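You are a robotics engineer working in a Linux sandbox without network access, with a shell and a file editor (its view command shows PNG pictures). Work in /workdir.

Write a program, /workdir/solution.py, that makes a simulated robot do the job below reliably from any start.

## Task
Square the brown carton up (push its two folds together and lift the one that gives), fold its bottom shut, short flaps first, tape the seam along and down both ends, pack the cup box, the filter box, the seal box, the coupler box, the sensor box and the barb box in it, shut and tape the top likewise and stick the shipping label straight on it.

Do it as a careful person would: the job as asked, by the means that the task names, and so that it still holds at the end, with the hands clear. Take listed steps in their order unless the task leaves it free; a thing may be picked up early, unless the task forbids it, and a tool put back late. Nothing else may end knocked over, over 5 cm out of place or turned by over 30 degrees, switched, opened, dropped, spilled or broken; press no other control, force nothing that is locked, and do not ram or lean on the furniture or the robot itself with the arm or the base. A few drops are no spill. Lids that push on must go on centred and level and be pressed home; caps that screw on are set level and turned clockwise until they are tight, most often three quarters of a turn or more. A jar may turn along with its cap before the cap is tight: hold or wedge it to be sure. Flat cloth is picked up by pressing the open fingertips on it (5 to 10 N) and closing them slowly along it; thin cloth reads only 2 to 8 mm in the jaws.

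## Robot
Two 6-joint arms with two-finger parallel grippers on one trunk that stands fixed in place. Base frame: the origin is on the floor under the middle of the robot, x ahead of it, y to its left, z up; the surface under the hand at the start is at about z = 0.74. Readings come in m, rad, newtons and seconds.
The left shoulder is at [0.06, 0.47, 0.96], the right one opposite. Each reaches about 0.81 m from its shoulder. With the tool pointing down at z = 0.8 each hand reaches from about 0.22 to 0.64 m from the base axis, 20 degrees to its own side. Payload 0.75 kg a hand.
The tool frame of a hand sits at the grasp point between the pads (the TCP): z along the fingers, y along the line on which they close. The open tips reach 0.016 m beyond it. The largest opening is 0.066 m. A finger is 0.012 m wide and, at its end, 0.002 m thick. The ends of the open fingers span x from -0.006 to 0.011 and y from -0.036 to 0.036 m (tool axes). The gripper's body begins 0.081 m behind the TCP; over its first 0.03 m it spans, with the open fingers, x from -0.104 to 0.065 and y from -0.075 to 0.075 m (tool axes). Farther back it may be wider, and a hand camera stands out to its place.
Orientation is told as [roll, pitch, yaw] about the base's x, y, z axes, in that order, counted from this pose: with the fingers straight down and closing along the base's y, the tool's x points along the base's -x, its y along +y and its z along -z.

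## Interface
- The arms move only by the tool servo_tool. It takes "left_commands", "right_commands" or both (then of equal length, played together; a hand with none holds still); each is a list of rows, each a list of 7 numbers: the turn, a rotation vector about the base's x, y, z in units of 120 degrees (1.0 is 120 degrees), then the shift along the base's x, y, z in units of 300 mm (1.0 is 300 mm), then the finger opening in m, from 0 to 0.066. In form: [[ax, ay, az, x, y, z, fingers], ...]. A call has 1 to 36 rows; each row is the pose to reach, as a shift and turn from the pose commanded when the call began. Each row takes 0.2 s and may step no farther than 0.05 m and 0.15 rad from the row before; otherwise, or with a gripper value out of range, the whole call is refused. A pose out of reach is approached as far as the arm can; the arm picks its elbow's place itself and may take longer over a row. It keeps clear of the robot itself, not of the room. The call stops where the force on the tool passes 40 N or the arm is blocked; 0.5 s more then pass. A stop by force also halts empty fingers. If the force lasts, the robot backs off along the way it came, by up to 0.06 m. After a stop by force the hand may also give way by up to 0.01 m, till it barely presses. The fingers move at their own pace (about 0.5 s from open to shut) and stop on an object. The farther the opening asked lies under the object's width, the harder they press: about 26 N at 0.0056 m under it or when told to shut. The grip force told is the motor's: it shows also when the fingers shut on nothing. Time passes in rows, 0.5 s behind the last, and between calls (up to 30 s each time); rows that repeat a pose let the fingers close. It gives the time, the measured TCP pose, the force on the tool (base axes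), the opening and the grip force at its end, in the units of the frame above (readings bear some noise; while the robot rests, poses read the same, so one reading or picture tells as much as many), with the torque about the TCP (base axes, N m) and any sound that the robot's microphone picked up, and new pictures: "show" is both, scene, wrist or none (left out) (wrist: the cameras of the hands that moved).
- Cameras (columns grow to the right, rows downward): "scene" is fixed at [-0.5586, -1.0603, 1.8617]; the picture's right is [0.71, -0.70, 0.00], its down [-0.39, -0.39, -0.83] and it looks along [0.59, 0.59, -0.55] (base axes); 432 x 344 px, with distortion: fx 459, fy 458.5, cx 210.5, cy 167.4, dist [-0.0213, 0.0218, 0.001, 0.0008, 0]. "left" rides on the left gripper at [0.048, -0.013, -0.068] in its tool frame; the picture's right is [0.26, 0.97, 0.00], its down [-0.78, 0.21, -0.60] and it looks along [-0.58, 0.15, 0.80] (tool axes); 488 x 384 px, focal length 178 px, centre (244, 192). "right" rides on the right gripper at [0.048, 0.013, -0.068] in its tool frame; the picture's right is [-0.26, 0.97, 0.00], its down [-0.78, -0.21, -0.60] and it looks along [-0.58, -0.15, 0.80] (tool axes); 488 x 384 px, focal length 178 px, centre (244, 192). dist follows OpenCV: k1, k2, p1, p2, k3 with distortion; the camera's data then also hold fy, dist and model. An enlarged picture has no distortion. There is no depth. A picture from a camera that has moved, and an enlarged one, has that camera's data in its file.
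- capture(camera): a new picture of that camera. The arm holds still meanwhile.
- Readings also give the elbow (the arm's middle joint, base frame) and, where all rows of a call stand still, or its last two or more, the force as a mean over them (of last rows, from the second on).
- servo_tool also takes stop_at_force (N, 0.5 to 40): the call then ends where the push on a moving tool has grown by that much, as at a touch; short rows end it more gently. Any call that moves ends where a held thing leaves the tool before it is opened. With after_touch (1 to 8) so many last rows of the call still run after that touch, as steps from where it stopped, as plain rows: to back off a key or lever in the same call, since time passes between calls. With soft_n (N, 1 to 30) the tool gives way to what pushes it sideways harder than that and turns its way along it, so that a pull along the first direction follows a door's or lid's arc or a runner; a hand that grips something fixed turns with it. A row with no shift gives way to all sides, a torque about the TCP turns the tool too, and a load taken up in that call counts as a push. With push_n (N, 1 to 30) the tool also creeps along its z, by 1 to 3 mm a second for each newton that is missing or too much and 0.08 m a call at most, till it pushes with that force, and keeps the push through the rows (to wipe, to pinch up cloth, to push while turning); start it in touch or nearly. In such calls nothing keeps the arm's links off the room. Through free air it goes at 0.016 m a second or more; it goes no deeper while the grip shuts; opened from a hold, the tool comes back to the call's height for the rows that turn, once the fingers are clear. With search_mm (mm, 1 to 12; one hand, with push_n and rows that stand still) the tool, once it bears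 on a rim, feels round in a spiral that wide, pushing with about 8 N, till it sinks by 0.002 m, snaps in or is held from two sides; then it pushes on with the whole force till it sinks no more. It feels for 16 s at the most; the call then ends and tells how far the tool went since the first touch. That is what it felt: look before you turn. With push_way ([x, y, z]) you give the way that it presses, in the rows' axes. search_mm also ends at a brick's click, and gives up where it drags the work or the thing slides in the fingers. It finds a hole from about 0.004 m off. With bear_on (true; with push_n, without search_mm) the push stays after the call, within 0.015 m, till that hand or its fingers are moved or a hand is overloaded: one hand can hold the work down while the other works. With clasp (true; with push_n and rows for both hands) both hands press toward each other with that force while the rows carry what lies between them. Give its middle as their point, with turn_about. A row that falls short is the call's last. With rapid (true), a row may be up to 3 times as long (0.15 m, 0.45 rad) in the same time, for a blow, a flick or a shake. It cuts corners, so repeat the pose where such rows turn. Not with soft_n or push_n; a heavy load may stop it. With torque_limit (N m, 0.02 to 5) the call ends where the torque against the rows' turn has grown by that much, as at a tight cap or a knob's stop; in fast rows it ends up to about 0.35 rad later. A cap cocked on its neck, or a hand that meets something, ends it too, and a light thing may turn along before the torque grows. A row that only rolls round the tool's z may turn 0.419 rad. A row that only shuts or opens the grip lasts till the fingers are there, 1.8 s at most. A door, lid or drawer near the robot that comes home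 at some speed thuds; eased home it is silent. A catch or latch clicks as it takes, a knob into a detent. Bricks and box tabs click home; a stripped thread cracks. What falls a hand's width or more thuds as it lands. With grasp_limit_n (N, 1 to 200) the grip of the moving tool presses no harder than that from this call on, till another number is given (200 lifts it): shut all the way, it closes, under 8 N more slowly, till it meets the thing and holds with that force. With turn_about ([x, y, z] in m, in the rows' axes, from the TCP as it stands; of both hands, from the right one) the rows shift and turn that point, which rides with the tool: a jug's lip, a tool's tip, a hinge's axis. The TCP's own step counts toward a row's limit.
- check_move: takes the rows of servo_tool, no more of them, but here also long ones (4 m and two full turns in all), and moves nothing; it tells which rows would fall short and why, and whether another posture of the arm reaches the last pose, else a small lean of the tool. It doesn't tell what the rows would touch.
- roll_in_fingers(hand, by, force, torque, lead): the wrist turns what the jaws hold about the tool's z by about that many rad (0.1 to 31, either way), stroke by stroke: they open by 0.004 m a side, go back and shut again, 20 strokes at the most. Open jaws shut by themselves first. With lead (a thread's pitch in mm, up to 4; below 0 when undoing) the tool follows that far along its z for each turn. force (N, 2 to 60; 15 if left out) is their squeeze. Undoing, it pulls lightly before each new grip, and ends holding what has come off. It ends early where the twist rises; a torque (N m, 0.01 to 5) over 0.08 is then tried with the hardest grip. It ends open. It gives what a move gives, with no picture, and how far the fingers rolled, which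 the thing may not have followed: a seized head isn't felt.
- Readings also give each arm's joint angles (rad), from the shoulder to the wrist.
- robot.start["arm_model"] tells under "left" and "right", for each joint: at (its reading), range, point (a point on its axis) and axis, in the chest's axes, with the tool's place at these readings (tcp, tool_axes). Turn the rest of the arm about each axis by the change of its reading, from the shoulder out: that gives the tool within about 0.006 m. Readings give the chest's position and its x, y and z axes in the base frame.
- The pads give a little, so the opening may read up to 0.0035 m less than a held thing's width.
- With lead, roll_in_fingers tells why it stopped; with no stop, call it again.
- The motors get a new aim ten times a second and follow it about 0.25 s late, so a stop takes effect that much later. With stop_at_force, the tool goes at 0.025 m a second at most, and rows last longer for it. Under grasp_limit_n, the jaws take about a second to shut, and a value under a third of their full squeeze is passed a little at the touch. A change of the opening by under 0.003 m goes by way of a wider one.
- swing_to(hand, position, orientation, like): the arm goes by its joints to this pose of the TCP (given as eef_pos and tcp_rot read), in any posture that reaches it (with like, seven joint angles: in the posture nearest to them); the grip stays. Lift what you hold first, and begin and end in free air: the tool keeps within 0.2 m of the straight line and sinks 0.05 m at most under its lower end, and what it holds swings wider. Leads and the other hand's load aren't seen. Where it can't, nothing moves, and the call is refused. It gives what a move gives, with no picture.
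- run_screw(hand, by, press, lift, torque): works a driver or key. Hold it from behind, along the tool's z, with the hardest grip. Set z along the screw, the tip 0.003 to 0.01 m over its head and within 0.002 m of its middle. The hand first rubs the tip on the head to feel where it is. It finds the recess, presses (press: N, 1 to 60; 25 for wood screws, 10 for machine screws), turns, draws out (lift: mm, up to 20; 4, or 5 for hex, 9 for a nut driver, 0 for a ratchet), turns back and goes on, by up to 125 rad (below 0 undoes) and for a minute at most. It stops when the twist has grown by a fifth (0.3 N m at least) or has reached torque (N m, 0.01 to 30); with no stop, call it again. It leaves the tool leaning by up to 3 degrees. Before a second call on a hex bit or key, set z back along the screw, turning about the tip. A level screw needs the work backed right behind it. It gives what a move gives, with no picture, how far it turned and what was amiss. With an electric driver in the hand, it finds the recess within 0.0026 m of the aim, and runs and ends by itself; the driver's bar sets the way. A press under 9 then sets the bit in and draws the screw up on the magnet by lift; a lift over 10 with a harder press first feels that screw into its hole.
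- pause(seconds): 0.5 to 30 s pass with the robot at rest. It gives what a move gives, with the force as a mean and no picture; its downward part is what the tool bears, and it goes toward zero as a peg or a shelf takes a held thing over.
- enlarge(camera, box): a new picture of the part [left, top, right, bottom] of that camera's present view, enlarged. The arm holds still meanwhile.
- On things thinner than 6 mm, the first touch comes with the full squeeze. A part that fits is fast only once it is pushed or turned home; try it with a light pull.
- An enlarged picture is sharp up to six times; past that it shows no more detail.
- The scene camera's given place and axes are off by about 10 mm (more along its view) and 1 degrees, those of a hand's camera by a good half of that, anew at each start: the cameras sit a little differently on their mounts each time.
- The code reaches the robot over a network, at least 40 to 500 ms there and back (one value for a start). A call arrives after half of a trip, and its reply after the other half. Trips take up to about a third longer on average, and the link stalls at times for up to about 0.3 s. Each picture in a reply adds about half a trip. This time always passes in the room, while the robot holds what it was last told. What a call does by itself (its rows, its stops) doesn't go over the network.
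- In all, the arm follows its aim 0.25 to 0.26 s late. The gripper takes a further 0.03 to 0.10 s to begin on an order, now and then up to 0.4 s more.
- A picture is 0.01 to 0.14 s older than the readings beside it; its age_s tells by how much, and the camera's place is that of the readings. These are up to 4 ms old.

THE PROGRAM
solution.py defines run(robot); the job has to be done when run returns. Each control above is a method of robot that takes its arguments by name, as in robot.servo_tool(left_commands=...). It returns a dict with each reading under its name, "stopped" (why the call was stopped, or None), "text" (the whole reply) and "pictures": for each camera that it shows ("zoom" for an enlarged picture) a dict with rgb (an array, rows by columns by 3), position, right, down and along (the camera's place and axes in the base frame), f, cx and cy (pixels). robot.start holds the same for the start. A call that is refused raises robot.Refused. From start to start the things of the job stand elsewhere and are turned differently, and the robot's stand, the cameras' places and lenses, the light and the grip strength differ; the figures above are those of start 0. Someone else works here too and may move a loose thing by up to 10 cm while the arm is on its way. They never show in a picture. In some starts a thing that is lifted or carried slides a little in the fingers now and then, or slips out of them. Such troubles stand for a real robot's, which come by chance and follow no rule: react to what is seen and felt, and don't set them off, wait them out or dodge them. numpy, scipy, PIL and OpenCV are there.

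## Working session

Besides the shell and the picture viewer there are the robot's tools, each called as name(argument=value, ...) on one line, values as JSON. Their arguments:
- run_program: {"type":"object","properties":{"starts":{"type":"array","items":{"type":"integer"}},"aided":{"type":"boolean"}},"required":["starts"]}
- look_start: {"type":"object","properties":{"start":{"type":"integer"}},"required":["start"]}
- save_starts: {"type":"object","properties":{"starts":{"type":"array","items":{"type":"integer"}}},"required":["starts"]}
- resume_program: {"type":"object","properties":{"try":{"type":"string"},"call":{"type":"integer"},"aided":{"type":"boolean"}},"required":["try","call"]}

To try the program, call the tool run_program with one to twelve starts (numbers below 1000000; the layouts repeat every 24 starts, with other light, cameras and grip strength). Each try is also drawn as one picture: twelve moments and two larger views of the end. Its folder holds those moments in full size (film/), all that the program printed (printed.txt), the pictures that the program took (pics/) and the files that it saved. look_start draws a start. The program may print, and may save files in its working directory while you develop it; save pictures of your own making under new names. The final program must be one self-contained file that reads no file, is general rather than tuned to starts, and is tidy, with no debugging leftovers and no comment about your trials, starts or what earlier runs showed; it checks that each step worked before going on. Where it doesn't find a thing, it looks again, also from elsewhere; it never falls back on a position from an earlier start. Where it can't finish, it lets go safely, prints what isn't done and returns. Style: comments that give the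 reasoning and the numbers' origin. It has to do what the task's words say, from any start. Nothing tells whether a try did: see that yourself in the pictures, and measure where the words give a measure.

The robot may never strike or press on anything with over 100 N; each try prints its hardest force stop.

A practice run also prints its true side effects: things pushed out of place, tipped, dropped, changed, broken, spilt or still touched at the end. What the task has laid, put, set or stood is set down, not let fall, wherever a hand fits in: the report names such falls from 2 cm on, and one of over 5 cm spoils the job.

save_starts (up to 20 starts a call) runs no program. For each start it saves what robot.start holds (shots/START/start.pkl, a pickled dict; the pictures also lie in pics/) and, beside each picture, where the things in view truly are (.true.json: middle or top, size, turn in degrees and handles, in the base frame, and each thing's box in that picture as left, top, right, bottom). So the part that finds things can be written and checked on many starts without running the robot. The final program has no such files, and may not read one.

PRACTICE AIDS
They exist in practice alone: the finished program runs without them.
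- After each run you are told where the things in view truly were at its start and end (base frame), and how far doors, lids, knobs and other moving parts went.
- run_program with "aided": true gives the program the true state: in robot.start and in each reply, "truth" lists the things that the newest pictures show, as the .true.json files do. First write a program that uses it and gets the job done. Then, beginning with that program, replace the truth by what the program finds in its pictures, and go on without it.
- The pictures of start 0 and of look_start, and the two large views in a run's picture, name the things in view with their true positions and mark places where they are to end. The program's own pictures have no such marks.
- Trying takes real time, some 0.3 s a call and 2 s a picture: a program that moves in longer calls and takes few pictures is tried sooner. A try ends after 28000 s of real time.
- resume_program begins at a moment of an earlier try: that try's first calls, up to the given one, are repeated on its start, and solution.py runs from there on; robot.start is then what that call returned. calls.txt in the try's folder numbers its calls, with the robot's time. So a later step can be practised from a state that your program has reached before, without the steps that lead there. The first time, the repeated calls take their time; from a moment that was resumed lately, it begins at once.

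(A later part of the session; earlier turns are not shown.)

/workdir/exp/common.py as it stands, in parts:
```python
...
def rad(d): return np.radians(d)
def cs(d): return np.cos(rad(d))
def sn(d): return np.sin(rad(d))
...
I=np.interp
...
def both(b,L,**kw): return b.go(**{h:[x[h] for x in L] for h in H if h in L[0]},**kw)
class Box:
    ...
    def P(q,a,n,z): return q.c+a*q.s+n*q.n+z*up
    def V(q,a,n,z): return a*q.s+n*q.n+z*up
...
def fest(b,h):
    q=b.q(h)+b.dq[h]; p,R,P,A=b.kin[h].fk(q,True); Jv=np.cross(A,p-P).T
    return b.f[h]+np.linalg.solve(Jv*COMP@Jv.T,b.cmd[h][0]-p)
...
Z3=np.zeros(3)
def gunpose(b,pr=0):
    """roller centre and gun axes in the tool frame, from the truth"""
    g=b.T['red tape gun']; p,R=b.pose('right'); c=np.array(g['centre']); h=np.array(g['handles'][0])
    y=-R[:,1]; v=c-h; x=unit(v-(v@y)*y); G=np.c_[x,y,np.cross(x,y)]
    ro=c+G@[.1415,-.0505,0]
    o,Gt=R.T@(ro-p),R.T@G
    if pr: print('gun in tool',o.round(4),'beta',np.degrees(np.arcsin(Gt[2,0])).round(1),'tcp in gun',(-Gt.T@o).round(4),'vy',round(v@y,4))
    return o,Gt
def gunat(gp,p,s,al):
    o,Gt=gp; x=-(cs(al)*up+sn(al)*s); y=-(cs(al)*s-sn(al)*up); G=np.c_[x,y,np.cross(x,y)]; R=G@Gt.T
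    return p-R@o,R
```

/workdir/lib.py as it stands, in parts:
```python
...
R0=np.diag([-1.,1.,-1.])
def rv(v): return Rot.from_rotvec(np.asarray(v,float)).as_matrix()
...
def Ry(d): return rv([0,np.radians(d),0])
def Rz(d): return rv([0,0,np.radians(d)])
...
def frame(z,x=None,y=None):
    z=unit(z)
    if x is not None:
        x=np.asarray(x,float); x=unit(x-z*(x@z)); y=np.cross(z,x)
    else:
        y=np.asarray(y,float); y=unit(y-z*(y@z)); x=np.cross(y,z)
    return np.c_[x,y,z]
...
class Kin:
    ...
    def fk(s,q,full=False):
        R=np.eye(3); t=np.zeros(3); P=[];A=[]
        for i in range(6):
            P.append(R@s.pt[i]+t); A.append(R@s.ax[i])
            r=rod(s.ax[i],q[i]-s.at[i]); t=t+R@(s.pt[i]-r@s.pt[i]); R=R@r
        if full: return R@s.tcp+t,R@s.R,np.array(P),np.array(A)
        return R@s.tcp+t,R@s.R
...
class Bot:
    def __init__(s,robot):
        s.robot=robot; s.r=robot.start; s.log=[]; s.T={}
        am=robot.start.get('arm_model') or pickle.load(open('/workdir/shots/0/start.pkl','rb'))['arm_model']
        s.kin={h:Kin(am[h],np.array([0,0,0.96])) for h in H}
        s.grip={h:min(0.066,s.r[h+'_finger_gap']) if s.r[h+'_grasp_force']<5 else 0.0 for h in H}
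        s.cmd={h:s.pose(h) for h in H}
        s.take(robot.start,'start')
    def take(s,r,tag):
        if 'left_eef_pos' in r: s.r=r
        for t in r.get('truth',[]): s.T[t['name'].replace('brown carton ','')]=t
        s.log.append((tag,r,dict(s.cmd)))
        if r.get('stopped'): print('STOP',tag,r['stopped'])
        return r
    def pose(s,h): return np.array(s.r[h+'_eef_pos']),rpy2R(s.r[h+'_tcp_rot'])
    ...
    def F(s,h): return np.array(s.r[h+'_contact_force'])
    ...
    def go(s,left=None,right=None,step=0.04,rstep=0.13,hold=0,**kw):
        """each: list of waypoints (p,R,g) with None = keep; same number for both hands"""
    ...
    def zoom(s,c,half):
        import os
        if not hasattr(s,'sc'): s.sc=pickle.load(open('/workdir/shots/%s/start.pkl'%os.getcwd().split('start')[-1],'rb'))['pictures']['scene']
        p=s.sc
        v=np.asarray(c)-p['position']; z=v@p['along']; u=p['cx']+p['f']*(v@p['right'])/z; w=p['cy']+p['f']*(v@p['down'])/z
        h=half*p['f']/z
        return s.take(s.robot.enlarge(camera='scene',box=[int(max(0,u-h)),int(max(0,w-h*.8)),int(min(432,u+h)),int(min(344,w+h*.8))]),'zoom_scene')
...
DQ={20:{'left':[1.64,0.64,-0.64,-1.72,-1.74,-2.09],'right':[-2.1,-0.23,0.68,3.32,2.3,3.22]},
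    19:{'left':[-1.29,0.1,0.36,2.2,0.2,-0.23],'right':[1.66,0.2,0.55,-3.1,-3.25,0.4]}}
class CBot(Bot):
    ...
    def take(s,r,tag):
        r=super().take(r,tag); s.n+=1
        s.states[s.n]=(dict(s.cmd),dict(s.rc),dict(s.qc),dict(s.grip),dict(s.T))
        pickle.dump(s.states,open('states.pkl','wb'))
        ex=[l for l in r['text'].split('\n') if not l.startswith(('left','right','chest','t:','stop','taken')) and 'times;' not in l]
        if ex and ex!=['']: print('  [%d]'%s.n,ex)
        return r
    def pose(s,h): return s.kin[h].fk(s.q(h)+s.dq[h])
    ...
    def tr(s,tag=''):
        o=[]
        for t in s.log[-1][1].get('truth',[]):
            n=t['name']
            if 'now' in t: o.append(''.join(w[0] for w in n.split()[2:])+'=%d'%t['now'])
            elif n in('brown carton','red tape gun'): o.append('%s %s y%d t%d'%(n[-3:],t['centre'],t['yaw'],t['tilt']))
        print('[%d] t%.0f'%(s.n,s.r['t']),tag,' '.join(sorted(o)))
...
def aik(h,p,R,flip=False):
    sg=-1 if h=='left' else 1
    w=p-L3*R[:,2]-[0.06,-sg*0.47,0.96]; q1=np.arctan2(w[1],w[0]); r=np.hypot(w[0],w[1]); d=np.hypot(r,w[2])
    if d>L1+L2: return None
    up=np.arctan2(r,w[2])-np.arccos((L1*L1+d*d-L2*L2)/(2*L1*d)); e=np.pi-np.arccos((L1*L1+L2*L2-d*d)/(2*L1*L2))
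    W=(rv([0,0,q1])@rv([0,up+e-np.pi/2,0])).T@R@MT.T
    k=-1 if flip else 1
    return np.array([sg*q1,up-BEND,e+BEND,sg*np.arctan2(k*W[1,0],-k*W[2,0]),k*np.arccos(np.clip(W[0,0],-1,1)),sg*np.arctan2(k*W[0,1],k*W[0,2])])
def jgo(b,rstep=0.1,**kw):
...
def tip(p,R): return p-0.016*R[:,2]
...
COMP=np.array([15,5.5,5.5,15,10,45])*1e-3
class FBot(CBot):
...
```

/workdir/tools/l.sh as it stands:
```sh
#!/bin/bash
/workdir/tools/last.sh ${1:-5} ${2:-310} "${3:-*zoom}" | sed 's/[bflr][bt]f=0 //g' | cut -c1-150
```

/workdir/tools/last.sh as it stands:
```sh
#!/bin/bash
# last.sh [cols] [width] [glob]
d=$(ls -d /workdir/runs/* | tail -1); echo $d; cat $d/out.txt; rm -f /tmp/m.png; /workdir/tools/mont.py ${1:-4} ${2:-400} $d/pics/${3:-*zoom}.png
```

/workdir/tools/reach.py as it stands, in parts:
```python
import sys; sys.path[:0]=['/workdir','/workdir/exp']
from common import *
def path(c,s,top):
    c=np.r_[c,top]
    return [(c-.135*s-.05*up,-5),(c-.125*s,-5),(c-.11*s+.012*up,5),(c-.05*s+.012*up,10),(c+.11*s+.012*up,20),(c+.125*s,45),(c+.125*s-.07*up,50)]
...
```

View /tmp/m.png

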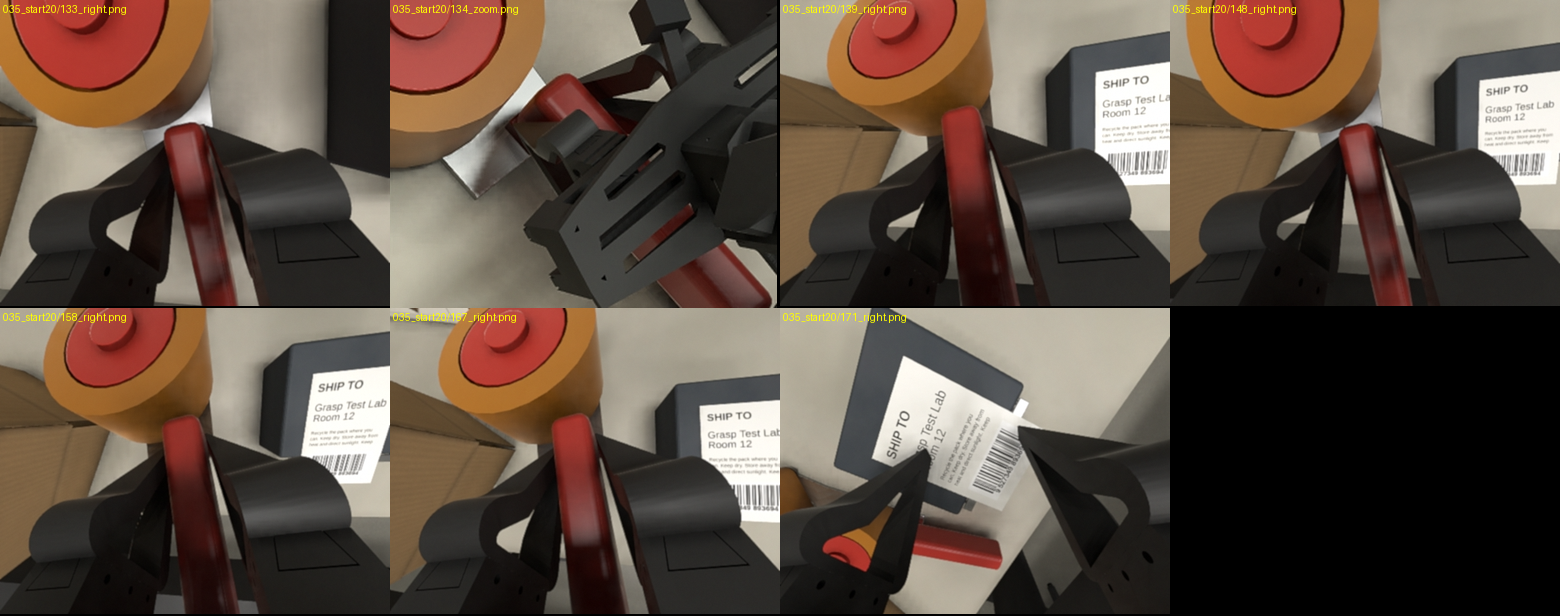

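```bash
cd /workdir; cat > solution.py <<'EOF'
import sys
sys.path[:0]=["/workdir","/workdir/exp"]
from common import *
def run(robot):
    b=FBot(robot,DQ[20],('029_start20',98))
    B=Box([.386,-.030],147,.9165); M=np.c_[B.s,B.n,up]
    g=b.T['red tape gun']; G=G0=Rz(g['yaw']); h0=h00=np.array(g['handles'][0])
    b.go(left=(None,),hold=3,F={'left':-14*up})
    for beta,xt,zt in ((30,.056,-.010),(30,.056,-.005),(15,.054,-.010),(15,.054,-.005),(0,.052,-.010)):
        print('---',beta,zt)
        R=G@Ry(-beta)@R0@Rz(180); hp=tip(h0+G@[xt,0,zt],R); b.load['right']=None
        b.go(right=[(hp+.05*up,R,.045),(hp,)],step=0.02,hold=1)
        b.go(right=(None,None,0),hold=3); gunpose(b,1)
        b.load['right']=(.35,np.array([.05,0,.03]))
        b.go(right=(hp+[0,0,0.25],),step=0.02); b.take(robot.pause(seconds=5),'p'); gp=gunpose(b,1)
        at=lambda a,z,al=0:gunat(gp,B.P(a,-.04,z),B.s,al)
        jgo(b,right=at(-.17,-.03)); gp=gunpose(b,1); b.fo['right']=gp[0]
        def rep():
            p,R=b.pose('right'); g=b.T['red tape gun']; v=R.T@(np.array(g['centre'])-g['handles'][0])
            q=b.q('right'); p0,R0_,P,A=b.kin['right'].fk(q+b.dq['right'],True); lev=np.cross(A[0],p+R@gp[0]-P[0])@B.s
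            print('   roller',((p+R@gp[0]-B.c)@M*1e3).round(),'F from q1 %.1f'%((b.qm['right'][0]-q[0])/COMP[0]/lev),'pry %.1f'%np.degrees((-v[1]-.0165)/.0935),b.r['right_finger_gap'],b.r['right_grasp_force'])
        b.go(right=at(-.126,-.045,-8),step=.006)
        for f,z in ((3,-.02),(5,-.045),(7,-.02),(9,-.045)):
            b.go(right=at(-.126,z,-8),step=.004,F={'right':f*B.s}); rep()
        b.go(right=at(-.17,-.03),step=.006,F={'right':Z3})
        o,Gt=gunpose(b,1); R=G0@Gt.T; p=h00+G0@[.235,-.034,0]-R@o
        jgo(b,right=(p+.25*up,R)); o,Gt=gunpose(b,1); R=G0@Gt.T; p=h00+G0@[.235,-.034,0]-R@o
        b.go(right=[(p+.03*up,R),(p,)],step=.015); b.load['right']=None; b.go(right=(None,None,.045),hold=2); b.tr()
        g=b.T['red tape gun']; G=Rz(g['yaw']); h0=np.array(g['handles'][0])
        t=b.T['inside']; B=Box(t['top'],t['yaw']+180,.9165)
EOF
```

```text
(no output)
```

resume_program(try="029_start20", call=98, aided=true)

```text
start 20: the program ran to its end; ended at 410 s after 71 calls; force stops 0; side effects: carton back bottom is still touched; carton front bottom is still touched; picture: runs/036_start20/film.png
truly, at the start (base frame, m): brown carton middle [0.409, 0.059, 0.742], turned -74.0 degrees; cup box middle [0.599, 0.407, 0.765], turned 135.0 degrees; brown carton inside top [0.369, 0.047, 0.823], turned -74.0 degrees; filter box middle [0.535, 0.478, 0.765], turned 128.0 degrees; seal box middle [0.539, 0.354, 0.765], turned 130.0 degrees; coupler box middle [0.475, 0.425, 0.765], turned 137.0 degrees; sensor box middle [0.479, 0.3, 0.765], turned 136.0 degrees; barb box middle [0.416, 0.372, 0.765], turned 129.0 degrees; shipping label middle [0.409, -0.455, 0.815], turned -89.0 degrees; brown carton front bottom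 flap middle [0.324, 0.034, 0.742], turned to 0.0 degrees (shut 90.0, open 0.0); brown carton left bottom flap middle [0.319, 0.064, 0.748], turned to 0.0 degrees (shut 90.0, open 0.0); brown carton back bottom flap middle [0.369, -0.119, 0.751], turned to 0.0 degrees (shut 90.0, open 0.0); brown carton left wall middle [0.401, 0.088, 0.748], turned to 2.0 degrees (shut 90.0, open 0.0); brown carton back wall middle [0.454, -0.094, 0.751], turned to 178.0 degrees (shut 90.0, open 0.0); parts board middle [0.513, 0.395, 0.744], turned 132.0 degrees; brown carton left top flap middle [0.482, 0.112, 0.748], turned to 0.0 degrees (shut 90.0, open 0.0)
truly, at the end (base frame, m): brown carton middle [0.34, -0.102, 0.869], turned -32.0 degrees; cup box middle [0.599, 0.407, 0.765], turned 135.0 degrees; brown carton inside top [0.383, -0.033, 0.911], turned -32.0 degrees; filter box middle [0.535, 0.478, 0.765], turned 128.0 degrees; seal box middle [0.539, 0.354, 0.765], turned 130.0 degrees; coupler box middle [0.475, 0.425, 0.765], turned 137.0 degrees; sensor box middle [0.479, 0.3, 0.765], turned 136.0 degrees; barb box middle [0.416, 0.372, 0.765], turned 129.0 degrees; shipping label middle [0.409, -0.455, 0.815], turned -89.0 degrees; brown carton left bottom flap middle [0.324, 0.005, 0.913], turned to 90.0 degrees (shut 90.0, open 0.0); red tape gun middle [0.437, -0.284, 0.769], turned 8.0 degrees; brown carton left wall middle [0.289, 0.027, 0.869], turned to 89.7 degrees (shut 90.0, open 0.0); brown carton back bottom flap middle [0.406, 0.001, 0.917], turned to 90.3 degrees (shut 90.0, open 0.0); brown carton front bottom flap middle [0.361, -0.068, 0.917], turned to 90.3 degrees (shut 90.0, open 0.0); brown carton back wall middle [0.428, 0.036, 0.869], turned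 to 90.3 degrees (shut 90.0, open 0.0); label feeder middle [0.435, -0.455, 0.777], turned -89.0 degrees
truly, parts that move: brown carton front bottom flap turns from 90 (shut) to 0 (open) degrees: 0 at the start, 0 to 90.3 on the way, 90.3 at the end; brown carton left bottom flap turns from 90 (shut) to 0 (open) degrees: 0 at the start, 0 to 90 on the way, 90 at the end; brown carton back bottom flap turns from 90 (shut) to 0 (open) degrees: 0 at the start, 0 to 90.3 on the way, 90.3 at the end; brown carton left wall turns from 90 (shut) to 0 (open) degrees: 2 at the start, 2 to 90.1 on the way, 89.7 at the end; brown carton back wall turns from 90 (shut) to 0 (open) degrees: 178 at the start, 89.9 to 178 on the way, 90.3 at the end; brown carton left top flap turns from 90 (shut) to 0 (open) degrees: 0 at the start, 0 to 0 on the way, -0 at the end; brown carton right bottom flap turns from 90 (shut) to 0 (open) degrees: 90 at the start, 90 to 90 on the way, 90 at the end
```

```bash
cd /workdir; tools/l.sh 4 390 '*' | grep -v jgo | sed 's/gun in tool.*beta/beta/'
```

```text
/workdir/runs/036_start20
--- 30 -0.01
beta 30.0 tcp in gun [-0.1891  0.0306  0.003 ] vy 0.0172
beta 34.7 tcp in gun [-0.1904  0.0293  0.0013] vy 0.0191
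beta 35.4 tcp in gun [-0.181   0.0324  0.0113] vy 0.0165
   roller [-124.  -40.  -23.] F from q1 2.2 pry 0.9 0.0217 27.6
   roller [-122.  -38.  -43.] F from q1 4.1 pry 1.8 0.0216 28.3
   roller [-114.  -40.  -22.] F from q1 5.2 pry 3.9 0.0223 28.2
   roller [-107.  -36.  -43.] F from q1 5.7 pry 6.7 0.0232 28.1
beta 35.3 tcp in gun [-0.1828  0.0317  0.0115] vy 0.019
beta 35.0 tcp in gun [-0.1925  0.0291  0.002 ] vy 0.02
[113] t236  bbf=90 bw=90 fbf=90 gun [0.439, -0.284, 0.769] y8 t0 lbf=90 lw=90 ton [0.341, -0.101, 0.869] y-33 t90
--- 30 -0.005
beta 29.9 tcp in gun [-0.1875  0.0323  0.0089] vy 0.0163
beta 33.7 tcp in gun [-0.1889  0.0304  0.0074] vy 0.0191
beta 34.2 tcp in gun [-0.1785  0.0321  0.0166] vy 0.0174
   roller [-125.  -41.  -23.] F from q1 2.4 pry 0.5 0.0219 28.1
   roller [-122.  -40.  -44.] F from q1 4.2 pry 1.9 0.0219 28.1
   roller [-115.  -40.  -23.] F from q1 5.1 pry 3.9 0.0226 28.2
   roller [-109.  -37.  -44.] F from q1 5.6 pry 5.9 0.0229 27.8
beta 33.9 tcp in gun [-0.181   0.0316  0.017 ] vy 0.0183
beta 33.5 tcp in gun [-0.1913  0.0301  0.0075] vy 0.0197
[127] t280  bbf=90 bw=90 fbf=90 gun [0.436, -0.284, 0.769] y8 t0 lbf=90 lw=89 ton [0.34, -0.101, 0.869] y-33 t90
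--- 15 -0.01
beta 15.0 tcp in gun [-0.1859  0.031   0.005 ] vy 0.0173
beta 15.6 tcp in gun [-0.1859  0.0307  0.0052] vy 0.0181
beta 15.9 tcp in gun [-0.1784  0.0315  0.0134] vy 0.0175
   roller [-125.  -40.  -22.] F from q1 3.5 pry 1.1 0.0221 28.2
   roller [-120.  -38.  -43.] F from q1 4.5 pry 2.7 0.022 27.8
   roller [-110.  -38.  -23.] F from q1 4.7 pry 5.9 0.0227 27.7
   roller [-100.  -36.  -42.] F from q1 5.3 pry 9.0 0.0239 27.9
beta 14.5 tcp in gun [-0.1796  0.0316  0.0136] vy 0.0185
beta 14.4 tcp in gun [-0.1894  0.0294  0.0046] vy 0.0198
[141] t323  bbf=90 bw=90 fbf=90 gun [0.436, -0.283, 0.769] y8 t0 lbf=90 lw=89 ton [0.34, -0.102, 0.869] y-33 t90
--- 15 -0.005
beta 15.2 tcp in gun [-0.1847  0.0303  0.012 ] vy 0.0176
beta 16.5 tcp in gun [-0.1845  0.0311  0.0125] vy 0.0188
beta 16.9 tcp in gun [-0.1764  0.0315  0.0209] vy 0.0174
   roller [-125.  -40.  -24.] F from q1 3.3 pry 1.1 0.0215 28.1
   roller [-120.  -39.  -44.] F from q1 4.9 pry 2.3 0.0218 28.2
   roller [-110.  -38.  -22.] F from q1 4.8 pry 5.8 0.023 27.9
   roller [-102.  -35.  -42.] F from q1 5.8 pry 9.7 0.0239 28.1
beta 14.2 tcp in gun [-0.1791  0.0318  0.0212] vy 0.0183
beta 13.9 tcp in gun [-0.1877  0.0295  0.013 ] vy 0.02
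[155] t366  bbf=90 bw=90 fbf=90 gun [0.437, -0.282, 0.769] y9 t0 lbf=90 lw=89 ton [0.34, -0.102, 0.869] y-32 t90
--- 0 -0.01
beta 0.1 tcp in gun [-0.1814  0.0316  0.0059] vy 0.0156
beta 1.8 tcp in gun [-0.1819  0.0306  0.0056] vy 0.0182
beta 2.1 tcp in gun [-0.1735  0.0329  0.0146] vy 0.0161
   roller [-125.  -38.  -22.] F from q1 3.3 pry 0.6 0.0218 28.4
   roller [-121.  -37.  -43.] F from q1 4.9 pry 2.0 0.0218 28.0
   roller [-113.  -37.  -23.] F from q1 5.2 pry 4.6 0.0228 27.8
   roller [-105.  -34.  -42.] F from q1 6.1 pry 7.1 0.0232 27.9
beta 4.2 tcp in gun [-0.1767  0.0317  0.0146] vy 0.0188
beta 3.6 tcp in gun [-0.1852  0.0295  0.0057] vy 0.0191
[169] t410  bbf=90 bw=90 fbf=90 gun [0.437, -0.284, 0.769] y8 t0 lbf=90 lw=89 ton [0.34, -0.102, 0.869] y-32 t90Traceback (most recent call last):
  File "/workdir/tools/mont.py", line 9, in <module>
    im=Image.open(f).convert('RGB'); s=min(w/im.size[0],h/im.size[1])
       ~~~~~~~~~~^^^
    fp = builtins.open(filename, "rb")
FileNotFoundError: [Errno 2] No such file or directory: '/workdir/runs/036_start20/pics/*.png'
```

```bash
cd /workdir
cat > solution.py <<'EOF'
import sys
sys.path[:0]=["/workdir","/workdir/exp"]
from common import *
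def run(robot):
    b=FBot(robot,DQ[20],('033_start20',154))
    B=Box([.388,-.028],147,.9165); M=np.c_[B.s,B.n,up]
    def rep(z=1):
        for h in H: print('   ',h[0],'d',((b.pose(h)[0]-b.cmd[h][0])@M*1e3).round(),'Fest',(fest(b,h)@M).round(1),b.q(h).round(1),end='')
        print()
        if z: b.zoom([.39,-.04,.88],.25)
        b.tr()
    b.go(left=(b.cmd['left'][0]+B.V(0,.08,.06),),F={'left':Z3},step=.01)
    G0=Rz(7); h00=np.array([.438,-.283,.769])+G0@[-.0935,-.0165,0]
    o,Gt=gunpose(b,1); R=G0@Gt.T; p=h00+G0@[.235,-.034,0]-R@o
    jgo(b,right=(p+.25*up,R)); o,Gt=gunpose(b,1); R=G0@Gt.T; p=h00+G0@[.235,-.034,0]-R@o
    b.go(right=[(p+.03*up,R),(p,)],step=.015); b.load['right']=None; b.go(right=(None,None,.045),hold=2); b.go(right=(p+.15*up,)); b.tr()
    def cl(a,z,d=0):
        o={}; T=rv(B.n*rad(a))
        for h,k in (('left',1),('right',-1)):
            t=I(a,[0,180],[20,-30]); R=T@frame(B.V(0,-k*cs(t),-sn(t)),x=up); o[h]=(tip(np.r_[B.c[:2],z]+k*(.0835+d)*B.n,R),R,.06)
        return o
    z0=.85; z1=.74+.9185-z0; a0=1
    for a in (0,45,90,135,180): print(a,[aik(h,*cl(a,.9)[h][:2]).round(2) for h in H])
    jgo(b,**cl(0,z0+.03,.05)); both(b,[cl(0,z0,.02)],step=.02); both(b,[cl(0,z0)],step=.005); both(b,[cl(0,z0)],hold=4,F={'left':-6*B.n,'right':6*B.n}); rep()
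    hg=lambda a:.74+.113*abs(sn(a))+max((z0-.74)*cs(a),-(z1-.74)*cs(a))+.015
    for A in ((0,15,30,45,60),(75,90,105,120),(135,150,165,180)):
        both(b,[cl(a,hg(a)) for a in A],step=.01,rstep=.08); rep()
    both(b,[cl(180,z1)],step=.004); both(b,[cl(180,z1,.003)],hold=3,F={'left':Z3,'right':Z3}); both(b,[cl(180,z1+.01,.04)],step=.01); rep(); print(b.T['inside'])
EOF
```

```text
(no output)
```

```bash
cd /workdir; cat > /tmp/t.py <<'EOF'
import sys
sys.path[:0]=["/workdir","/workdir/exp"]
from common import *
for c,az in (([.388,-.028],147),([.45,0.0],140),([.52,-.05],133),([.40,.08],148)):
  B=Box(c,az,.9165); print(c)
  for sg in (1,-1):
    def cl(a,z,d=0):
        o={}; T=rv(B.n*rad(a*sg))
        for h,k in (('left',1),('right',-1)):
            t=I(a,[0,180],[20,-30]); R=T@frame(B.V(0,-k*cs(t),-sn(t)),x=up); o[h]=(tip(np.r_[B.c[:2],z]+k*(.0835+d)*B.n,R),R,.06)
        return o
    for a,z in ((0,.85),(45,.91),(90,.87),(135,.88),(180,.81)):
        if sg==1 or c[0]<.39: print(sg,a,[None if (q:=aik(h,*cl(a,z)[h][:2])) is None else q.round(2) for h in H])
EOF
python3 /tmp/t.py
```

```text
[0.388, -0.028]
1 0 [array([0.49, 1.01, 1.07, 1.22, 1.48, 1.07]), array([0.87, 0.42, 2.42, 2.99, 0.92, 0.05])]
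1 45 [array([0.47, 1.08, 0.89, 1.41, 1.71, 1.94]), array([0.78, 0.38, 2.45, 2.81, 1.19, 0.89])]
1 90 [array([0.46, 1.07, 1.15, 1.56, 1.59, 2.49]), array([ 0.93,  0.62,  2.43, -3.12,  1.48,  1.57])]
1 135 [array([ 0.48,  0.86,  1.37,  1.47,  1.35, -3.02]), array([ 1.04,  0.4 ,  2.44, -2.85,  1.07,  2.25])]
1 180 [array([ 0.52,  1.02,  1.07,  1.08,  1.36, -2.05]), array([ 0.87,  0.46,  2.36,  2.98,  0.73, -3.08])]
-1 0 [array([0.49, 1.01, 1.07, 1.22, 1.48, 1.07]), array([0.87, 0.42, 2.42, 2.99, 0.92, 0.05])]
-1 45 [array([0.47, 0.93, 1.21, 1.48, 1.54, 0.22]), array([ 0.94,  0.37,  2.47, -3.1 ,  1.19, -0.8 ])]
-1 90 [array([ 0.47,  1.21,  0.84,  1.48,  1.74, -0.49]), array([ 0.79,  0.62,  2.41,  2.84,  1.47, -1.54])]
-1 135 [array([ 0.49,  1.24,  0.57,  1.28,  1.8 , -1.08]), array([ 0.7 ,  0.42,  2.4 ,  2.56,  1.08, -2.15])]
-1 180 [array([ 0.52,  1.02,  1.07,  1.08,  1.36, -2.05]), array([ 0.87,  0.46,  2.36,  2.98,  0.73, -3.08])]
[0.45, 0.0]
1 0 [None, array([ 0.88,  0.5 ,  2.2 , -3.13,  0.78, -0.01])]
1 45 [None, array([0.82, 0.46, 2.24, 2.97, 1.05, 0.86])]
1 90 [None, array([ 0.94,  0.67,  2.2 , -2.98,  1.3 ,  1.53])]
1 135 [array([ 0.38,  1.17,  0.73,  1.34,  1.59, -2.72]), array([ 1.02,  0.49,  2.2 , -2.69,  0.94,  2.14])]
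1 180 [None, array([ 0.88,  0.54,  2.14, -3.13,  0.58,  3.13])]
[0.52, -0.05]
1 0 [None, array([0.73, 0.52, 2.15, 3.11, 0.75, 0.01])]
1 45 [None, array([0.67, 0.48, 2.2 , 2.94, 1.02, 0.88])]
1 90 [None, array([ 0.79,  0.68,  2.16, -3.01,  1.27,  1.53])]
1 135 [None, array([ 0.87,  0.51,  2.16, -2.72,  0.91,  2.14])]
1 180 [None, array([ 0.73,  0.56,  2.09,  3.11,  0.55, -3.12])]
[0.4, 0.08]
1 0 [array([0.29, 0.89, 1.31, 1.13, 1.57, 0.89]), array([ 1.02,  0.56,  2.06, -3.13,  0.69, -0.01])]
1 45 [array([0.28, 0.95, 1.17, 1.29, 1.83, 1.76]), array([0.96, 0.52, 2.1 , 2.97, 0.97, 0.87])]
1 90 [array([0.26, 0.98, 1.36, 1.42, 1.72, 2.36]), array([ 1.08,  0.7 ,  2.07, -2.98,  1.2 ,  1.51])]
1 135 [array([ 0.26,  0.77,  1.56,  1.36,  1.48, -3.14]), array([ 1.15,  0.55,  2.06, -2.68,  0.86,  2.1 ])]
1 180 [array([ 0.32,  0.89,  1.33,  1.02,  1.43, -2.25]), array([ 1.02,  0.6 ,  1.99, -3.13,  0.5 ,  3.13])]
```

```bash
cd /workdir
cat > solution.py <<'EOF'
import sys
sys.path[:0]=["/workdir","/workdir/exp"]
from common import *
def run(robot):
    b=FBot(robot,DQ[20],('033_start20',154))
    B=Box([.388,-.028],147,.9165); M=np.c_[B.s,B.n,up]
    def rep(z=1):
        for h in H: print('   ',h[0],'d',((b.pose(h)[0]-b.cmd[h][0])*1e3).round(),b.q(h).round(1),end='')
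        print()
        if z: b.zoom([.39,.02,.88],.25)
        b.tr()
    b.go(left=(b.cmd['left'][0]+B.V(0,.08,.06),),F={'left':Z3},step=.01)
    G0=Rz(7); h00=np.array([.438,-.283,.769])+G0@[-.0935,-.0165,0]
    o,Gt=gunpose(b,1); R=G0@Gt.T; p=h00+G0@[.235,-.034,0]-R@o
    jgo(b,right=(p+.25*up,R)); o,Gt=gunpose(b,1); R=G0@Gt.T; p=h00+G0@[.235,-.034,0]-R@o
    b.go(right=[(p+.03*up,R),(p,)],step=.015); b.load['right']=None; b.go(right=(None,None,.045),hold=2); b.go(right=(p+.2*up,)); b.tr()
    def cl(c,az,a,z,t,d=0):
        o={}; B=Box(c,az,z); T=rv(B.s*rad(a))
        for h,k in (('left',1),('right',-1)):
            R=T@frame(B.V(-k*cs(t),0,-sn(t)),x=-up); o[h]=(tip(B.P(k*(.1135+d),0,0),R),R,.06)
        return o
    sq=lambda az,f=6:{'left':-f*Rz(az)[:,0],'right':f*Rz(az)[:,0]}
    z0=.85; z1=.74+.9185-z0; c0=B.c[:2]; c1=np.array([.41,.05])
    jgo(b,**cl(c0,147,0,z0+.12,45,.03)); both(b,[cl(c0,147,0,z0,45,.02)],step=.02); both(b,[cl(c0,147,0,z0,45)],step=.005); both(b,[cl(c0,147,0,z0,45)],hold=4,F=sq(147)); rep()
    hg=lambda a:.74+.083*abs(sn(a))+max((z0-.74)*cs(a),-(z1-.74)*cs(a))+.012
    both(b,[cl(c0+(c1-c0)*u,147-57*u,0,hg(0),45-25*u) for u in np.linspace(0,1,8)],step=.01,rstep=.08,F=sq(90)); rep()
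    for A in ((0,15,30,45,60),(75,90,105,120),(135,150,165,180)):
        both(b,[cl(c1,90,a,hg(a),I(a,[0,180],[20,-25])) for a in A],step=.01,rstep=.08); rep()
    both(b,[cl(c1,90+55*u,180,hg(180),-25-20*u) for u in np.linspace(0,1,8)],step=.01,rstep=.08,F=sq(145)); rep()
    both(b,[cl(c1,145,180,z1,-45)],step=.004); both(b,[cl(c1,145,180,z1,-45,.003)],hold=3,F=sq(0,0)); both(b,[cl(c1,145,180,z1+.01,-45,.03)],step=.01); rep(); print(b.T['inside'])
EOF
cat > /tmp/t.py <<'EOF'
import sys
sys.path[:0]=["/workdir","/workdir/exp"]
from common import *
def cl(c,az,a,z,t,d=0):
    o={}; B=Box(c,az,z); T=rv(B.s*rad(a))
    for h,k in (('left',1),('right',-1)):
        R=T@frame(B.V(-k*cs(t),0,-sn(t)),x=-up); o[h]=(tip(B.P(k*(.1135+d),0,0),R),R,.06)
    return o
for c in ([.388,-.028],[.41,.05],[.51,.04]):
  for az,a,t in ((145,0,45),(130,0,45),(130,0,60),(115,0,45),(90,0,20),(90,90,0),(90,180,-25),(130,180,-45),(145,180,-45)):
    o=cl(c,az,a,.84,t,.02)
    print(c,az,a,t,[round(np.linalg.norm(o[h][0]-.2*o[h][1][:,2]-[.06,y,.96]),3) for h,y in zip(H,(.47,-.47))],[None if (q:=aik(h,*o[h][:2])) is None else q.round(1) for h in H])
EOF
python3 /tmp/t.py | sed 's/np.float64//g; s/array//g'
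```

```text
[0.388, -0.028] 145 0 45 [(0.348), (0.628)] [([ 1.3,  0.3,  2.1, -1.5,  0.5,  2. ]), None]
[0.388, -0.028] 130 0 45 [(0.315), (0.559)] [([ 1.1,  0.3,  2.2, -2.3,  0.2,  2.5]), ([ 0.4,  0.9,  1. ,  0.7,  1.5, -2. ])]
[0.388, -0.028] 130 0 60 [(0.364), (0.551)] [([ 1.1,  0.3,  2.1, -0.3,  0.3,  0.5]), ([ 0.5,  0.8,  1.1,  0.5,  1.4, -1.9])]
[0.388, -0.028] 115 0 45 [(0.318), (0.486)] [([ 0.9,  0.3,  2.2,  2.1,  0.2, -2.4]), ([ 0.4,  0.7,  1.5,  0.9,  1.2, -2. ])]
[0.388, -0.028] 90 0 20 [(0.369), (0.348)] [([ 0.5,  0.6,  2. ,  1.8,  1. , -2.6]), ([ 0.3,  0.6,  2.1,  1.7,  1.1, -2.6])]
[0.388, -0.028] 90 90 0 [(0.38), (0.361)] [([ 0.4,  0.8,  2. ,  2. ,  1.4, -1.3]), ([ 0.3,  0.8,  2.1,  1.8,  1.5, -1.3])]
[0.388, -0.028] 90 180 -25 [(0.37), (0.348)] [([0.5, 0.5, 2. , 1.7, 1. , 0.6]), ([0.3, 0.5, 2.1, 1.6, 1. , 0.6])]
[0.388, -0.028] 130 180 -45 [(0.315), (0.559)] [([ 1.1,  0.3,  2.2, -2.3,  0.2, -0.7]), ([0.4, 0.9, 1. , 0.7, 1.5, 1.1])]
[0.388, -0.028] 145 180 -45 [(0.348), (0.628)] [([ 1.3,  0.3,  2.1, -1.5,  0.5, -1.1]), None]
[0.41, 0.05] 145 0 45 [(0.283), (0.685)] [([ 1.1,  0.2,  2.4, -1.9,  0.4,  2.3]), None]
[0.41, 0.05] 130 0 45 [(0.263), (0.614)] [([ 0.9,  0.1,  2.4, -3.1,  0.2,  3.1]), None]
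[0.41, 0.05] 130 0 60 [(0.313), (0.61)] [([ 0.9,  0.1,  2.3, -0. ,  0.2,  0. ]), None]
[0.41, 0.05] 115 0 45 [(0.282), (0.539)] [([ 0.6,  0.2,  2.4,  1.9,  0.4, -2.3]), ([ 0.5,  0.8,  1.1,  0.8,  1.2, -1.8])]
[0.41, 0.05] 90 0 20 [(0.363), (0.398)] [([ 0.2,  0.6,  2.1,  1.6,  1.2, -2.6]), ([ 0.5,  0.6,  1.9,  1.8,  1. , -2.5])]
[0.41, 0.05] 90 90 0 [(0.377), (0.407)] [([ 0.2,  0.8,  2. ,  1.8,  1.5, -1.2]), ([ 0.5,  0.8,  1.9,  2. ,  1.4, -1.2])]
[0.41, 0.05] 90 180 -25 [(0.363), (0.4)] [([0.3, 0.5, 2.1, 1.5, 1.1, 0.6]), ([0.5, 0.6, 1.9, 1.7, 0.9, 0.7])]
[0.41, 0.05] 130 180 -45 [(0.263), (0.614)] [([ 0.9,  0.1,  2.4, -3.1,  0.2, -0. ]), None]
[0.41, 0.05] 145 180 -45 [(0.283), (0.685)] [([ 1.1,  0.2,  2.4, -1.9,  0.4, -0.8]), None]
[0.51, 0.04] 145 0 45 [(0.344), (0.768)] [([ 0.9,  0.3,  2.1, -2. ,  0.2,  2.2]), None]
[0.51, 0.04] 130 0 45 [(0.341), (0.698)] [([ 0.7,  0.3,  2.1,  2.2,  0.2, -2.3]), None]
[0.51, 0.04] 130 0 60 [(0.389), (0.69)] [([ 0.7,  0.3,  1.9,  0.3,  0.4, -0.4]), None]
[0.51, 0.04] 115 0 45 [(0.372), (0.624)] [([ 0.5,  0.4,  2. ,  1.4,  0.5, -1.9]), None]
[0.51, 0.04] 90 0 20 [(0.462), (0.484)] [([ 0.2,  0.8,  1.6,  1.5,  1.2, -2.3]), ([ 0.4,  0.8,  1.5,  1.5,  1.1, -2.2])]
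[0.51, 0.04] 90 90 0 [(0.473), (0.493)] [([ 0.2,  1. ,  1.5,  1.7,  1.5, -0.9]), ([ 0.3,  1. ,  1.4,  1.8,  1.4, -0.9])]
[0.51, 0.04] 90 180 -25 [(0.462), (0.486)] [([0.2, 0.7, 1.6, 1.4, 1.1, 0.9]), ([0.4, 0.8, 1.5, 1.5, 1. , 1. ])]
[0.51, 0.04] 130 180 -45 [(0.341), (0.698)] [([0.7, 0.3, 2.1, 2.2, 0.2, 0.8]), None]
[0.51, 0.04] 145 180 -45 [(0.344), (0.768)] [([ 0.9,  0.3,  2.1, -2. ,  0.2, -1. ]), None]
```

```bash
cd /workdir
cat > solution.py <<'EOF'
import sys
sys.path[:0]=["/workdir","/workdir/exp"]
from common import *
def run(robot):
    b=FBot(robot,DQ[20],('033_start20',154))
    B=Box([.388,-.028],147,.9165); M=np.c_[B.s,B.n,up]
    def rep(z=1):
        for h in H: print('   ',h[0],'d',((b.pose(h)[0]-b.cmd[h][0])*1e3).round(),b.q(h).round(1),end='')
        print()
        if z: b.zoom([.39,.02,.88],.25)
        b.tr()
    b.go(left=(b.cmd['left'][0]+B.V(0,.08,.06),),F={'left':Z3},step=.01)
    G0=Rz(7); h00=np.array([.438,-.283,.769])+G0@[-.0935,-.0165,0]
    o,Gt=gunpose(b,1); R=G0@Gt.T; p=h00+G0@[.235,-.034,0]-R@o
    jgo(b,right=(p+.25*up,R)); o,Gt=gunpose(b,1); R=G0@Gt.T; p=h00+G0@[.235,-.034,0]-R@o
    b.go(right=[(p+.03*up,R),(p,)],step=.015); b.load['right']=None; b.go(right=(None,None,.045),hold=2); b.go(right=(p+.24*up,)); b.tr()
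    sq=lambda az,f=6:{'left':-f*Rz(az)[:,0],'right':f*Rz(az)[:,0]}
    c0=B.c[:2]; c1=np.array([.40,.06])
    def hang(u,z,d=0):
        B=Box(c0+(c1-c0)*u,147-57*u,.9165); o={}
        for h,k in (('left',1),('right',-1)):
            R=B.R(k*20,-25 if k<0 else 0,k*B.s); o[h]=(tip(B.P(k*(.1135+d+.005),0,z-.028),R),R,.03)
        return o
    jgo(b,**hang(0,.07,.02)); both(b,[hang(0,0,.015)],step=.015); both(b,[hang(0,0)],step=.005); both(b,[hang(0,0)],hold=4,F=sq(147,4)); rep()
    both(b,[hang(0,.01)],step=.005)
    for U in (np.linspace(0,.5,5),np.linspace(.5,1,5)): both(b,[hang(u,.01) for u in U],step=.01,rstep=.08,F=sq(147-57*U[-1],4)); rep(0)
    both(b,[hang(1,0)],step=.004); both(b,[hang(1,0,.003)],hold=3,F=sq(0,0)); both(b,[hang(1,0,.04)],step=.01); rep()
    t=b.T['inside']; print(t); c0=np.array(t['top'][:2]); az=t['yaw']+180
    def cl(c,az,a,z,t,d=0):
        o={}; B=Box(c,az,z); T=rv(B.s*rad(a))
        for h,k in (('left',1),('right',-1)):
            R=T@frame(B.V(-k*cs(t),0,-sn(t)),x=-up); o[h]=(tip(B.P(k*(.1135+d),0,0),R),R,.06)
        return o
    z0=.85; z1=.74+.9185-z0
    both(b,[cl(c0,az,0,z0,20,.02)],step=.02); both(b,[cl(c0,az,0,z0,20)],step=.005); both(b,[cl(c0,az,0,z0,20)],hold=4,F=sq(az)); rep()
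    hg=lambda a:.74+.083*abs(sn(a))+max((z0-.74)*cs(a),-(z1-.74)*cs(a))+.012
    for A in ((0,15,30,45,60),(75,90,105,120),(135,150,165,180)):
        both(b,[cl(c0,az,a,hg(a),I(a,[0,180],[20,-30])) for a in A],step=.01,rstep=.08); rep()
    both(b,[cl(c0,az,180,z1,-30)],step=.004); both(b,[cl(c0,az,180,z1,-30,.003)],hold=3,F=sq(0,0)); both(b,[cl(c0,az,180,z1+.01,-30,.04),cl(c0,az,180,z1+.16,-30,.04)],step=.015); rep(); t=b.T['inside']; print(t)
    B=Box(t['top'],t['yaw']%180,.836)
    def pinch(a,g,out=0):
        o={}
        for h,k in (('left',1),('right',-1)):
            e=B.V(-k*sn(a),0,cs(a)); z=-(cs(15)*e-sn(15)*B.n); R=frame(z,x=-B.n); o[h]=(B.P(k*.1115,0,-.0055)+.062*e-out*z,R,g)
        return o
    jgo(b,**pinch(0,.05,.07)); both(b,[pinch(0,.05)],step=.02); both(b,[pinch(0,.008)],hold=3); rep()
    for A in ((-15,-30,-45),(-60,-75)): both(b,[pinch(a,.008) for a in A],step=.006); rep()
    both(b,[pinch(a,.008) for a in (-60,-45,-38)]+[pinch(-38,.04),pinch(-38,.04,.06)],step=.01); rep()
EOF
```

```text
(no output)
```

resume_program(try="033_start20", call=154, aided=true)

```text
start 20: the program ran to its end; ended at 376 s after 43 calls; force stops 0; side effects: none; picture: runs/037_start20/film.png
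truly, at the start (base frame, m): brown carton middle [0.409, 0.059, 0.742], turned -74.0 degrees; cup box middle [0.599, 0.407, 0.765], turned 135.0 degrees; brown carton inside top [0.369, 0.047, 0.823], turned -74.0 degrees; filter box middle [0.535, 0.478, 0.765], turned 128.0 degrees; seal box middle [0.539, 0.354, 0.765], turned 130.0 degrees; coupler box middle [0.475, 0.425, 0.765], turned 137.0 degrees; sensor box middle [0.479, 0.3, 0.765], turned 136.0 degrees; barb box middle [0.416, 0.372, 0.765], turned 129.0 degrees; shipping label middle [0.409, -0.455, 0.815], turned -89.0 degrees; brown carton front bottom flap middle [0.324, 0.034, 0.742], turned to 0.0 degrees (shut 90.0, open 0.0); brown carton left bottom flap middle [0.319, 0.064, 0.748], turned to 0.0 degrees (shut 90.0, open 0.0); brown carton back bottom flap middle [0.369, -0.119, 0.751], turned to 0.0 degrees (shut 90.0, open 0.0); brown carton left wall middle [0.401, 0.088, 0.748], turned to 2.0 degrees (shut 90.0, open 0.0); brown carton back wall middle [0.454, -0.094, 0.751], turned to 178.0 degrees (shut 90.0, open 0.0); parts board middle [0.513, 0.395, 0.744], turned 132.0 degrees; brown carton left top flap middle [0.482, 0.112, 0.748], turned to 0.0 degrees (shut 90.0, open 0.0)
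truly, at the end (base frame, m): brown carton middle [0.485, 0.078, 0.79], turned -87.0 degrees; cup box middle [0.599, 0.407, 0.765], turned 135.0 degrees; brown carton inside top [0.403, 0.074, 0.748], turned -87.0 degrees; filter box middle [0.535, 0.478, 0.765], turned 128.0 degrees; seal box middle [0.539, 0.354, 0.765], turned 130.0 degrees; coupler box middle [0.475, 0.425, 0.765], turned 137.0 degrees; sensor box middle [0.48, 0.3, 0.765], turned 136.0 degrees; barb box middle [0.417, 0.371, 0.765], turned 129.0 degrees; shipping label middle [0.409, -0.455, 0.815], turned -89.0 degrees; brown carton right top flap middle [0.41, -0.059, 0.868], turned to -32.9 degrees (shut 90.0, open 0.0); brown carton left top flap middle [0.396, 0.208, 0.868], turned to -33.3 degrees (shut 90.0, open 0.0); brown carton left wall middle [0.397, 0.186, 0.79], turned to 90.1 degrees (shut 90.0, open 0.0); brown carton right wall middle [0.408, -0.037, 0.79], turned to 90.1 degrees (shut 90.0, open 0.0); brown carton back top flap middle [0.322, 0.07, 0.879], turned to 0.7 degrees (shut 90.0, open 0.0); brown carton front top flap middle [0.484, 0.078, 0.879], turned to 0.5 degrees (shut 90.0, open 0.0); brown carton left bottom flap middle [0.399, 0.145, 0.746], turned to 89.7 degrees (shut 90.0, open 0.0)
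truly, parts that move: brown carton front bottom flap turns from 90 (shut) to 0 (open) degrees: 0 at the start, 0 to 90.3 on the way, 90 at the end; brown carton left bottom flap turns from 90 (shut) to 0 (open) degrees: 0 at the start, 0 to 90 on the way, 89.7 at the end; brown carton back bottom flap turns from 90 (shut) to 0 (open) degrees: 0 at the start, 0 to 90.3 on the way, 90 at the end; brown carton left wall turns from 90 (shut) to 0 (open) degrees: 2 at the start, 2 to 90.1 on the way, 90.1 at the end; brown carton back wall turns from 90 (shut) to 0 (open) degrees: 178 at the start, 89.9 to 178 on the way, 89.9 at the end; brown carton left top flap turns from 90 (shut) to 0 (open) degrees: 0 at the start, -69 to 0 on the way, -33.3 at the end; brown carton right bottom flap turns from 90 (shut) to 0 (open) degrees: 90 at the start, 89.7 to 90 on the way, 89.7 at the end; brown carton back top flap turns from 90 (shut) to 0 (open) degrees: -1.1 at the start, -1.2 to 1.3 on the way, 0.7 at the end
```

```bash
cd /workdir; tools/l.sh 6 260 '*'
```

```text
/workdir/runs/037_start20
gun in tool [0.1218 0.0346 0.1403] beta 49.3 tcp in gun [-0.1857  0.0346 -0.0008] vy 0.0145
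jgo right [ 0.67 -0.33  2.29 -0.84  0.56 -2.01]
gun in tool [0.1312 0.031  0.1441] beta 50.4 tcp in gun [-0.1947  0.031  -0.0092] vy 0.0169
[160] t308  bbf=90 btf=1 bw=90 fbf=90 lbf=89 lw=90 rbf=89 ton [0.345, -0.084, 0.869] y-33 t90
jgo left [ 1.2   0.21  1.63 -0.23  1.03  0.72]
jgo right [ 0.52  0.62  1.04  0.5   1.28 -2.22]
    l d [ 2. -1.  1.] [ 1.1  0.3  1.7 -0.2  0.9  0.8]    r d [-4.  5. -2.] [ 0.6  0.6  1.2  0.5  1.  -2.4]
[166] t322  bbf=90 fbf=90 lbf=89 lw=90 rbf=89 rw=90 ton [0.347, -0.086, 0.869] y-33 t90
    l d [ 1. -1.  1.] [ 0.8  0.2  1.9  0.1  0.8 -0.2]    r d [-4.  5.  0.] [ 0.7  0.4  1.6  0.3  0.7 -1.8]
[168] t326  bbf=90 fbf=90 lbf=89 lw=90 rbf=89 rw=90 ton [0.325, -0.017, 0.869] y-60 t90
    l d [-3. -4.  2.] [ 0.6  0.2  1.8  0.4  1.  -1.2]    r d [-2.  3.  2.] [ 1.   0.4  1.7 -0.3  0.6 -0.6]
[169] t330  bbf=90 fbf=90 lbf=89 lw=90 rbf=89 rw=90 ton [0.321, 0.063, 0.869] y-89 t90
    l d [ 0.  0. -1.] [ 0.4  0.2  1.9  0.4  1.  -1.3]    r d [-0.  0.  0.] [ 0.9  0.3  1.8 -0.3  0.5 -0.7]
[173] t334  bbf=90 fbf=90 lbf=89 lw=90 rbf=89 rw=90 ton [0.322, 0.064, 0.869] y-89 t90
{'name': 'brown carton inside', 'top': [0.404, 0.065, 0.911], 'size': [0.208, 0.148], 'yaw': -89.0}
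    l d [ 0. -1.  0.] [ 0.2  0.5  2.1  1.7  1.2 -2.6]    r d [3. 0. 1.] [ 0.6  0.7  1.8  1.7  0.9 -2.5]
[177] t339  bbf=90 fbf=90 lbf=89 lw=90 rbf=89 rw=90 ton [0.323, 0.067, 0.869] y-88 t90
    l d [-1. -2.  2.] [ 0.2  0.7  2.1  1.8  1.5 -1.6]    r d [-1.  1. -1.] [ 0.6  0.8  1.8  1.9  1.3 -1.6]
[179] t344  bbf=90 lbf=89 lw=90 rbf=89 rw=90 ton [0.376, 0.068, 0.96] y-88 t150
    l d [1. 1. 1.] [ 0.2  0.6  2.2  2.   1.4 -0.8]    r d [-2. -0. -2.] [ 0.6  0.7  2.   2.2  1.1 -0.8]
[181] t347  fbf=90 lbf=89 lw=90 rbf=89 rw=90 ton [0.459, 0.071, 0.921] y-88 t150
    l d [3. 4. 0.] [0.3 0.5 2.1 1.6 1.  0.6]    r d [-1. -2. -3.] [0.6 0.7 1.8 1.6 0.8 0.8]
[183] t351  bw=90 lbf=89 lw=90 rbf=89 rw=90 ton [0.486, 0.074, 0.802] y-87 t90
    l d [0. 1. 0.] [0.2 0.1 2.1 1.3 1.2 1.1]    r d [-1.  0. -1.] [0.5 0.3 1.8 1.2 0.9 1.2]
[187] t358  lw=90 rbf=89 rw=90 ton [0.487, 0.072, 0.79] y-88 t90
{'name': 'brown carton inside', 'top': [0.405, 0.069, 0.748], 'size': [0.208, 0.148], 'yaw': -88.0}
jgo left [ 0.82  0.18  1.7  -0.22  1.1   0.94]
jgo right [ 0.99  0.56  1.11 -0.22  1.32  0.99]
    l d [ 1. -0. -1.] [ 0.8  0.3  1.8 -0.2  0.9  1. ]    r d [-1. -1. -1.] [ 1.   0.7  1.2 -0.3  1.1  0.9]
[191] t368  lw=90 rbf=89 rw=90 ton [0.487, 0.075, 0.79] y-88 t90
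    l d [-4. -6.  2.] [ 0.4  0.2  2.3  1.5  0.6 -0.7]    r d [-8.  8.  2.] [ 0.7  0.4  1.9  1.3  0.4 -0.5]
[193] t370  lbf=89 ltf=-37 lw=90 rbf=89 rtf=-37 rw=90 ton [0.482, 0.078, 0.79] y-87 t90
    l d [-3. -5.  3.] [ 0.1  0.5  2.3  2.   1.2 -1.4]    r d [-5.  7.  5.] [ 0.6  0.6  2.1  2.1  1.  -1.3]
[195] t372  lbf=89 ltf=-69 lw=90 rbf=89 rtf=-68 rw=90 ton [0.483, 0.078, 0.79] y-87 t90
    l d [-0.  1. -0.] [ 0.3 -0.   2.3  1.   0.6 -0.2]    r d [ 1.  1. -1.] [0.7 0.2 1.9 0.7 0.4 0.1]
[197] t376  lbf=89 ltf=-33 lw=90 rtf=-32 rw=90 ton [0.485, 0.078, 0.79] y-87 t90
```

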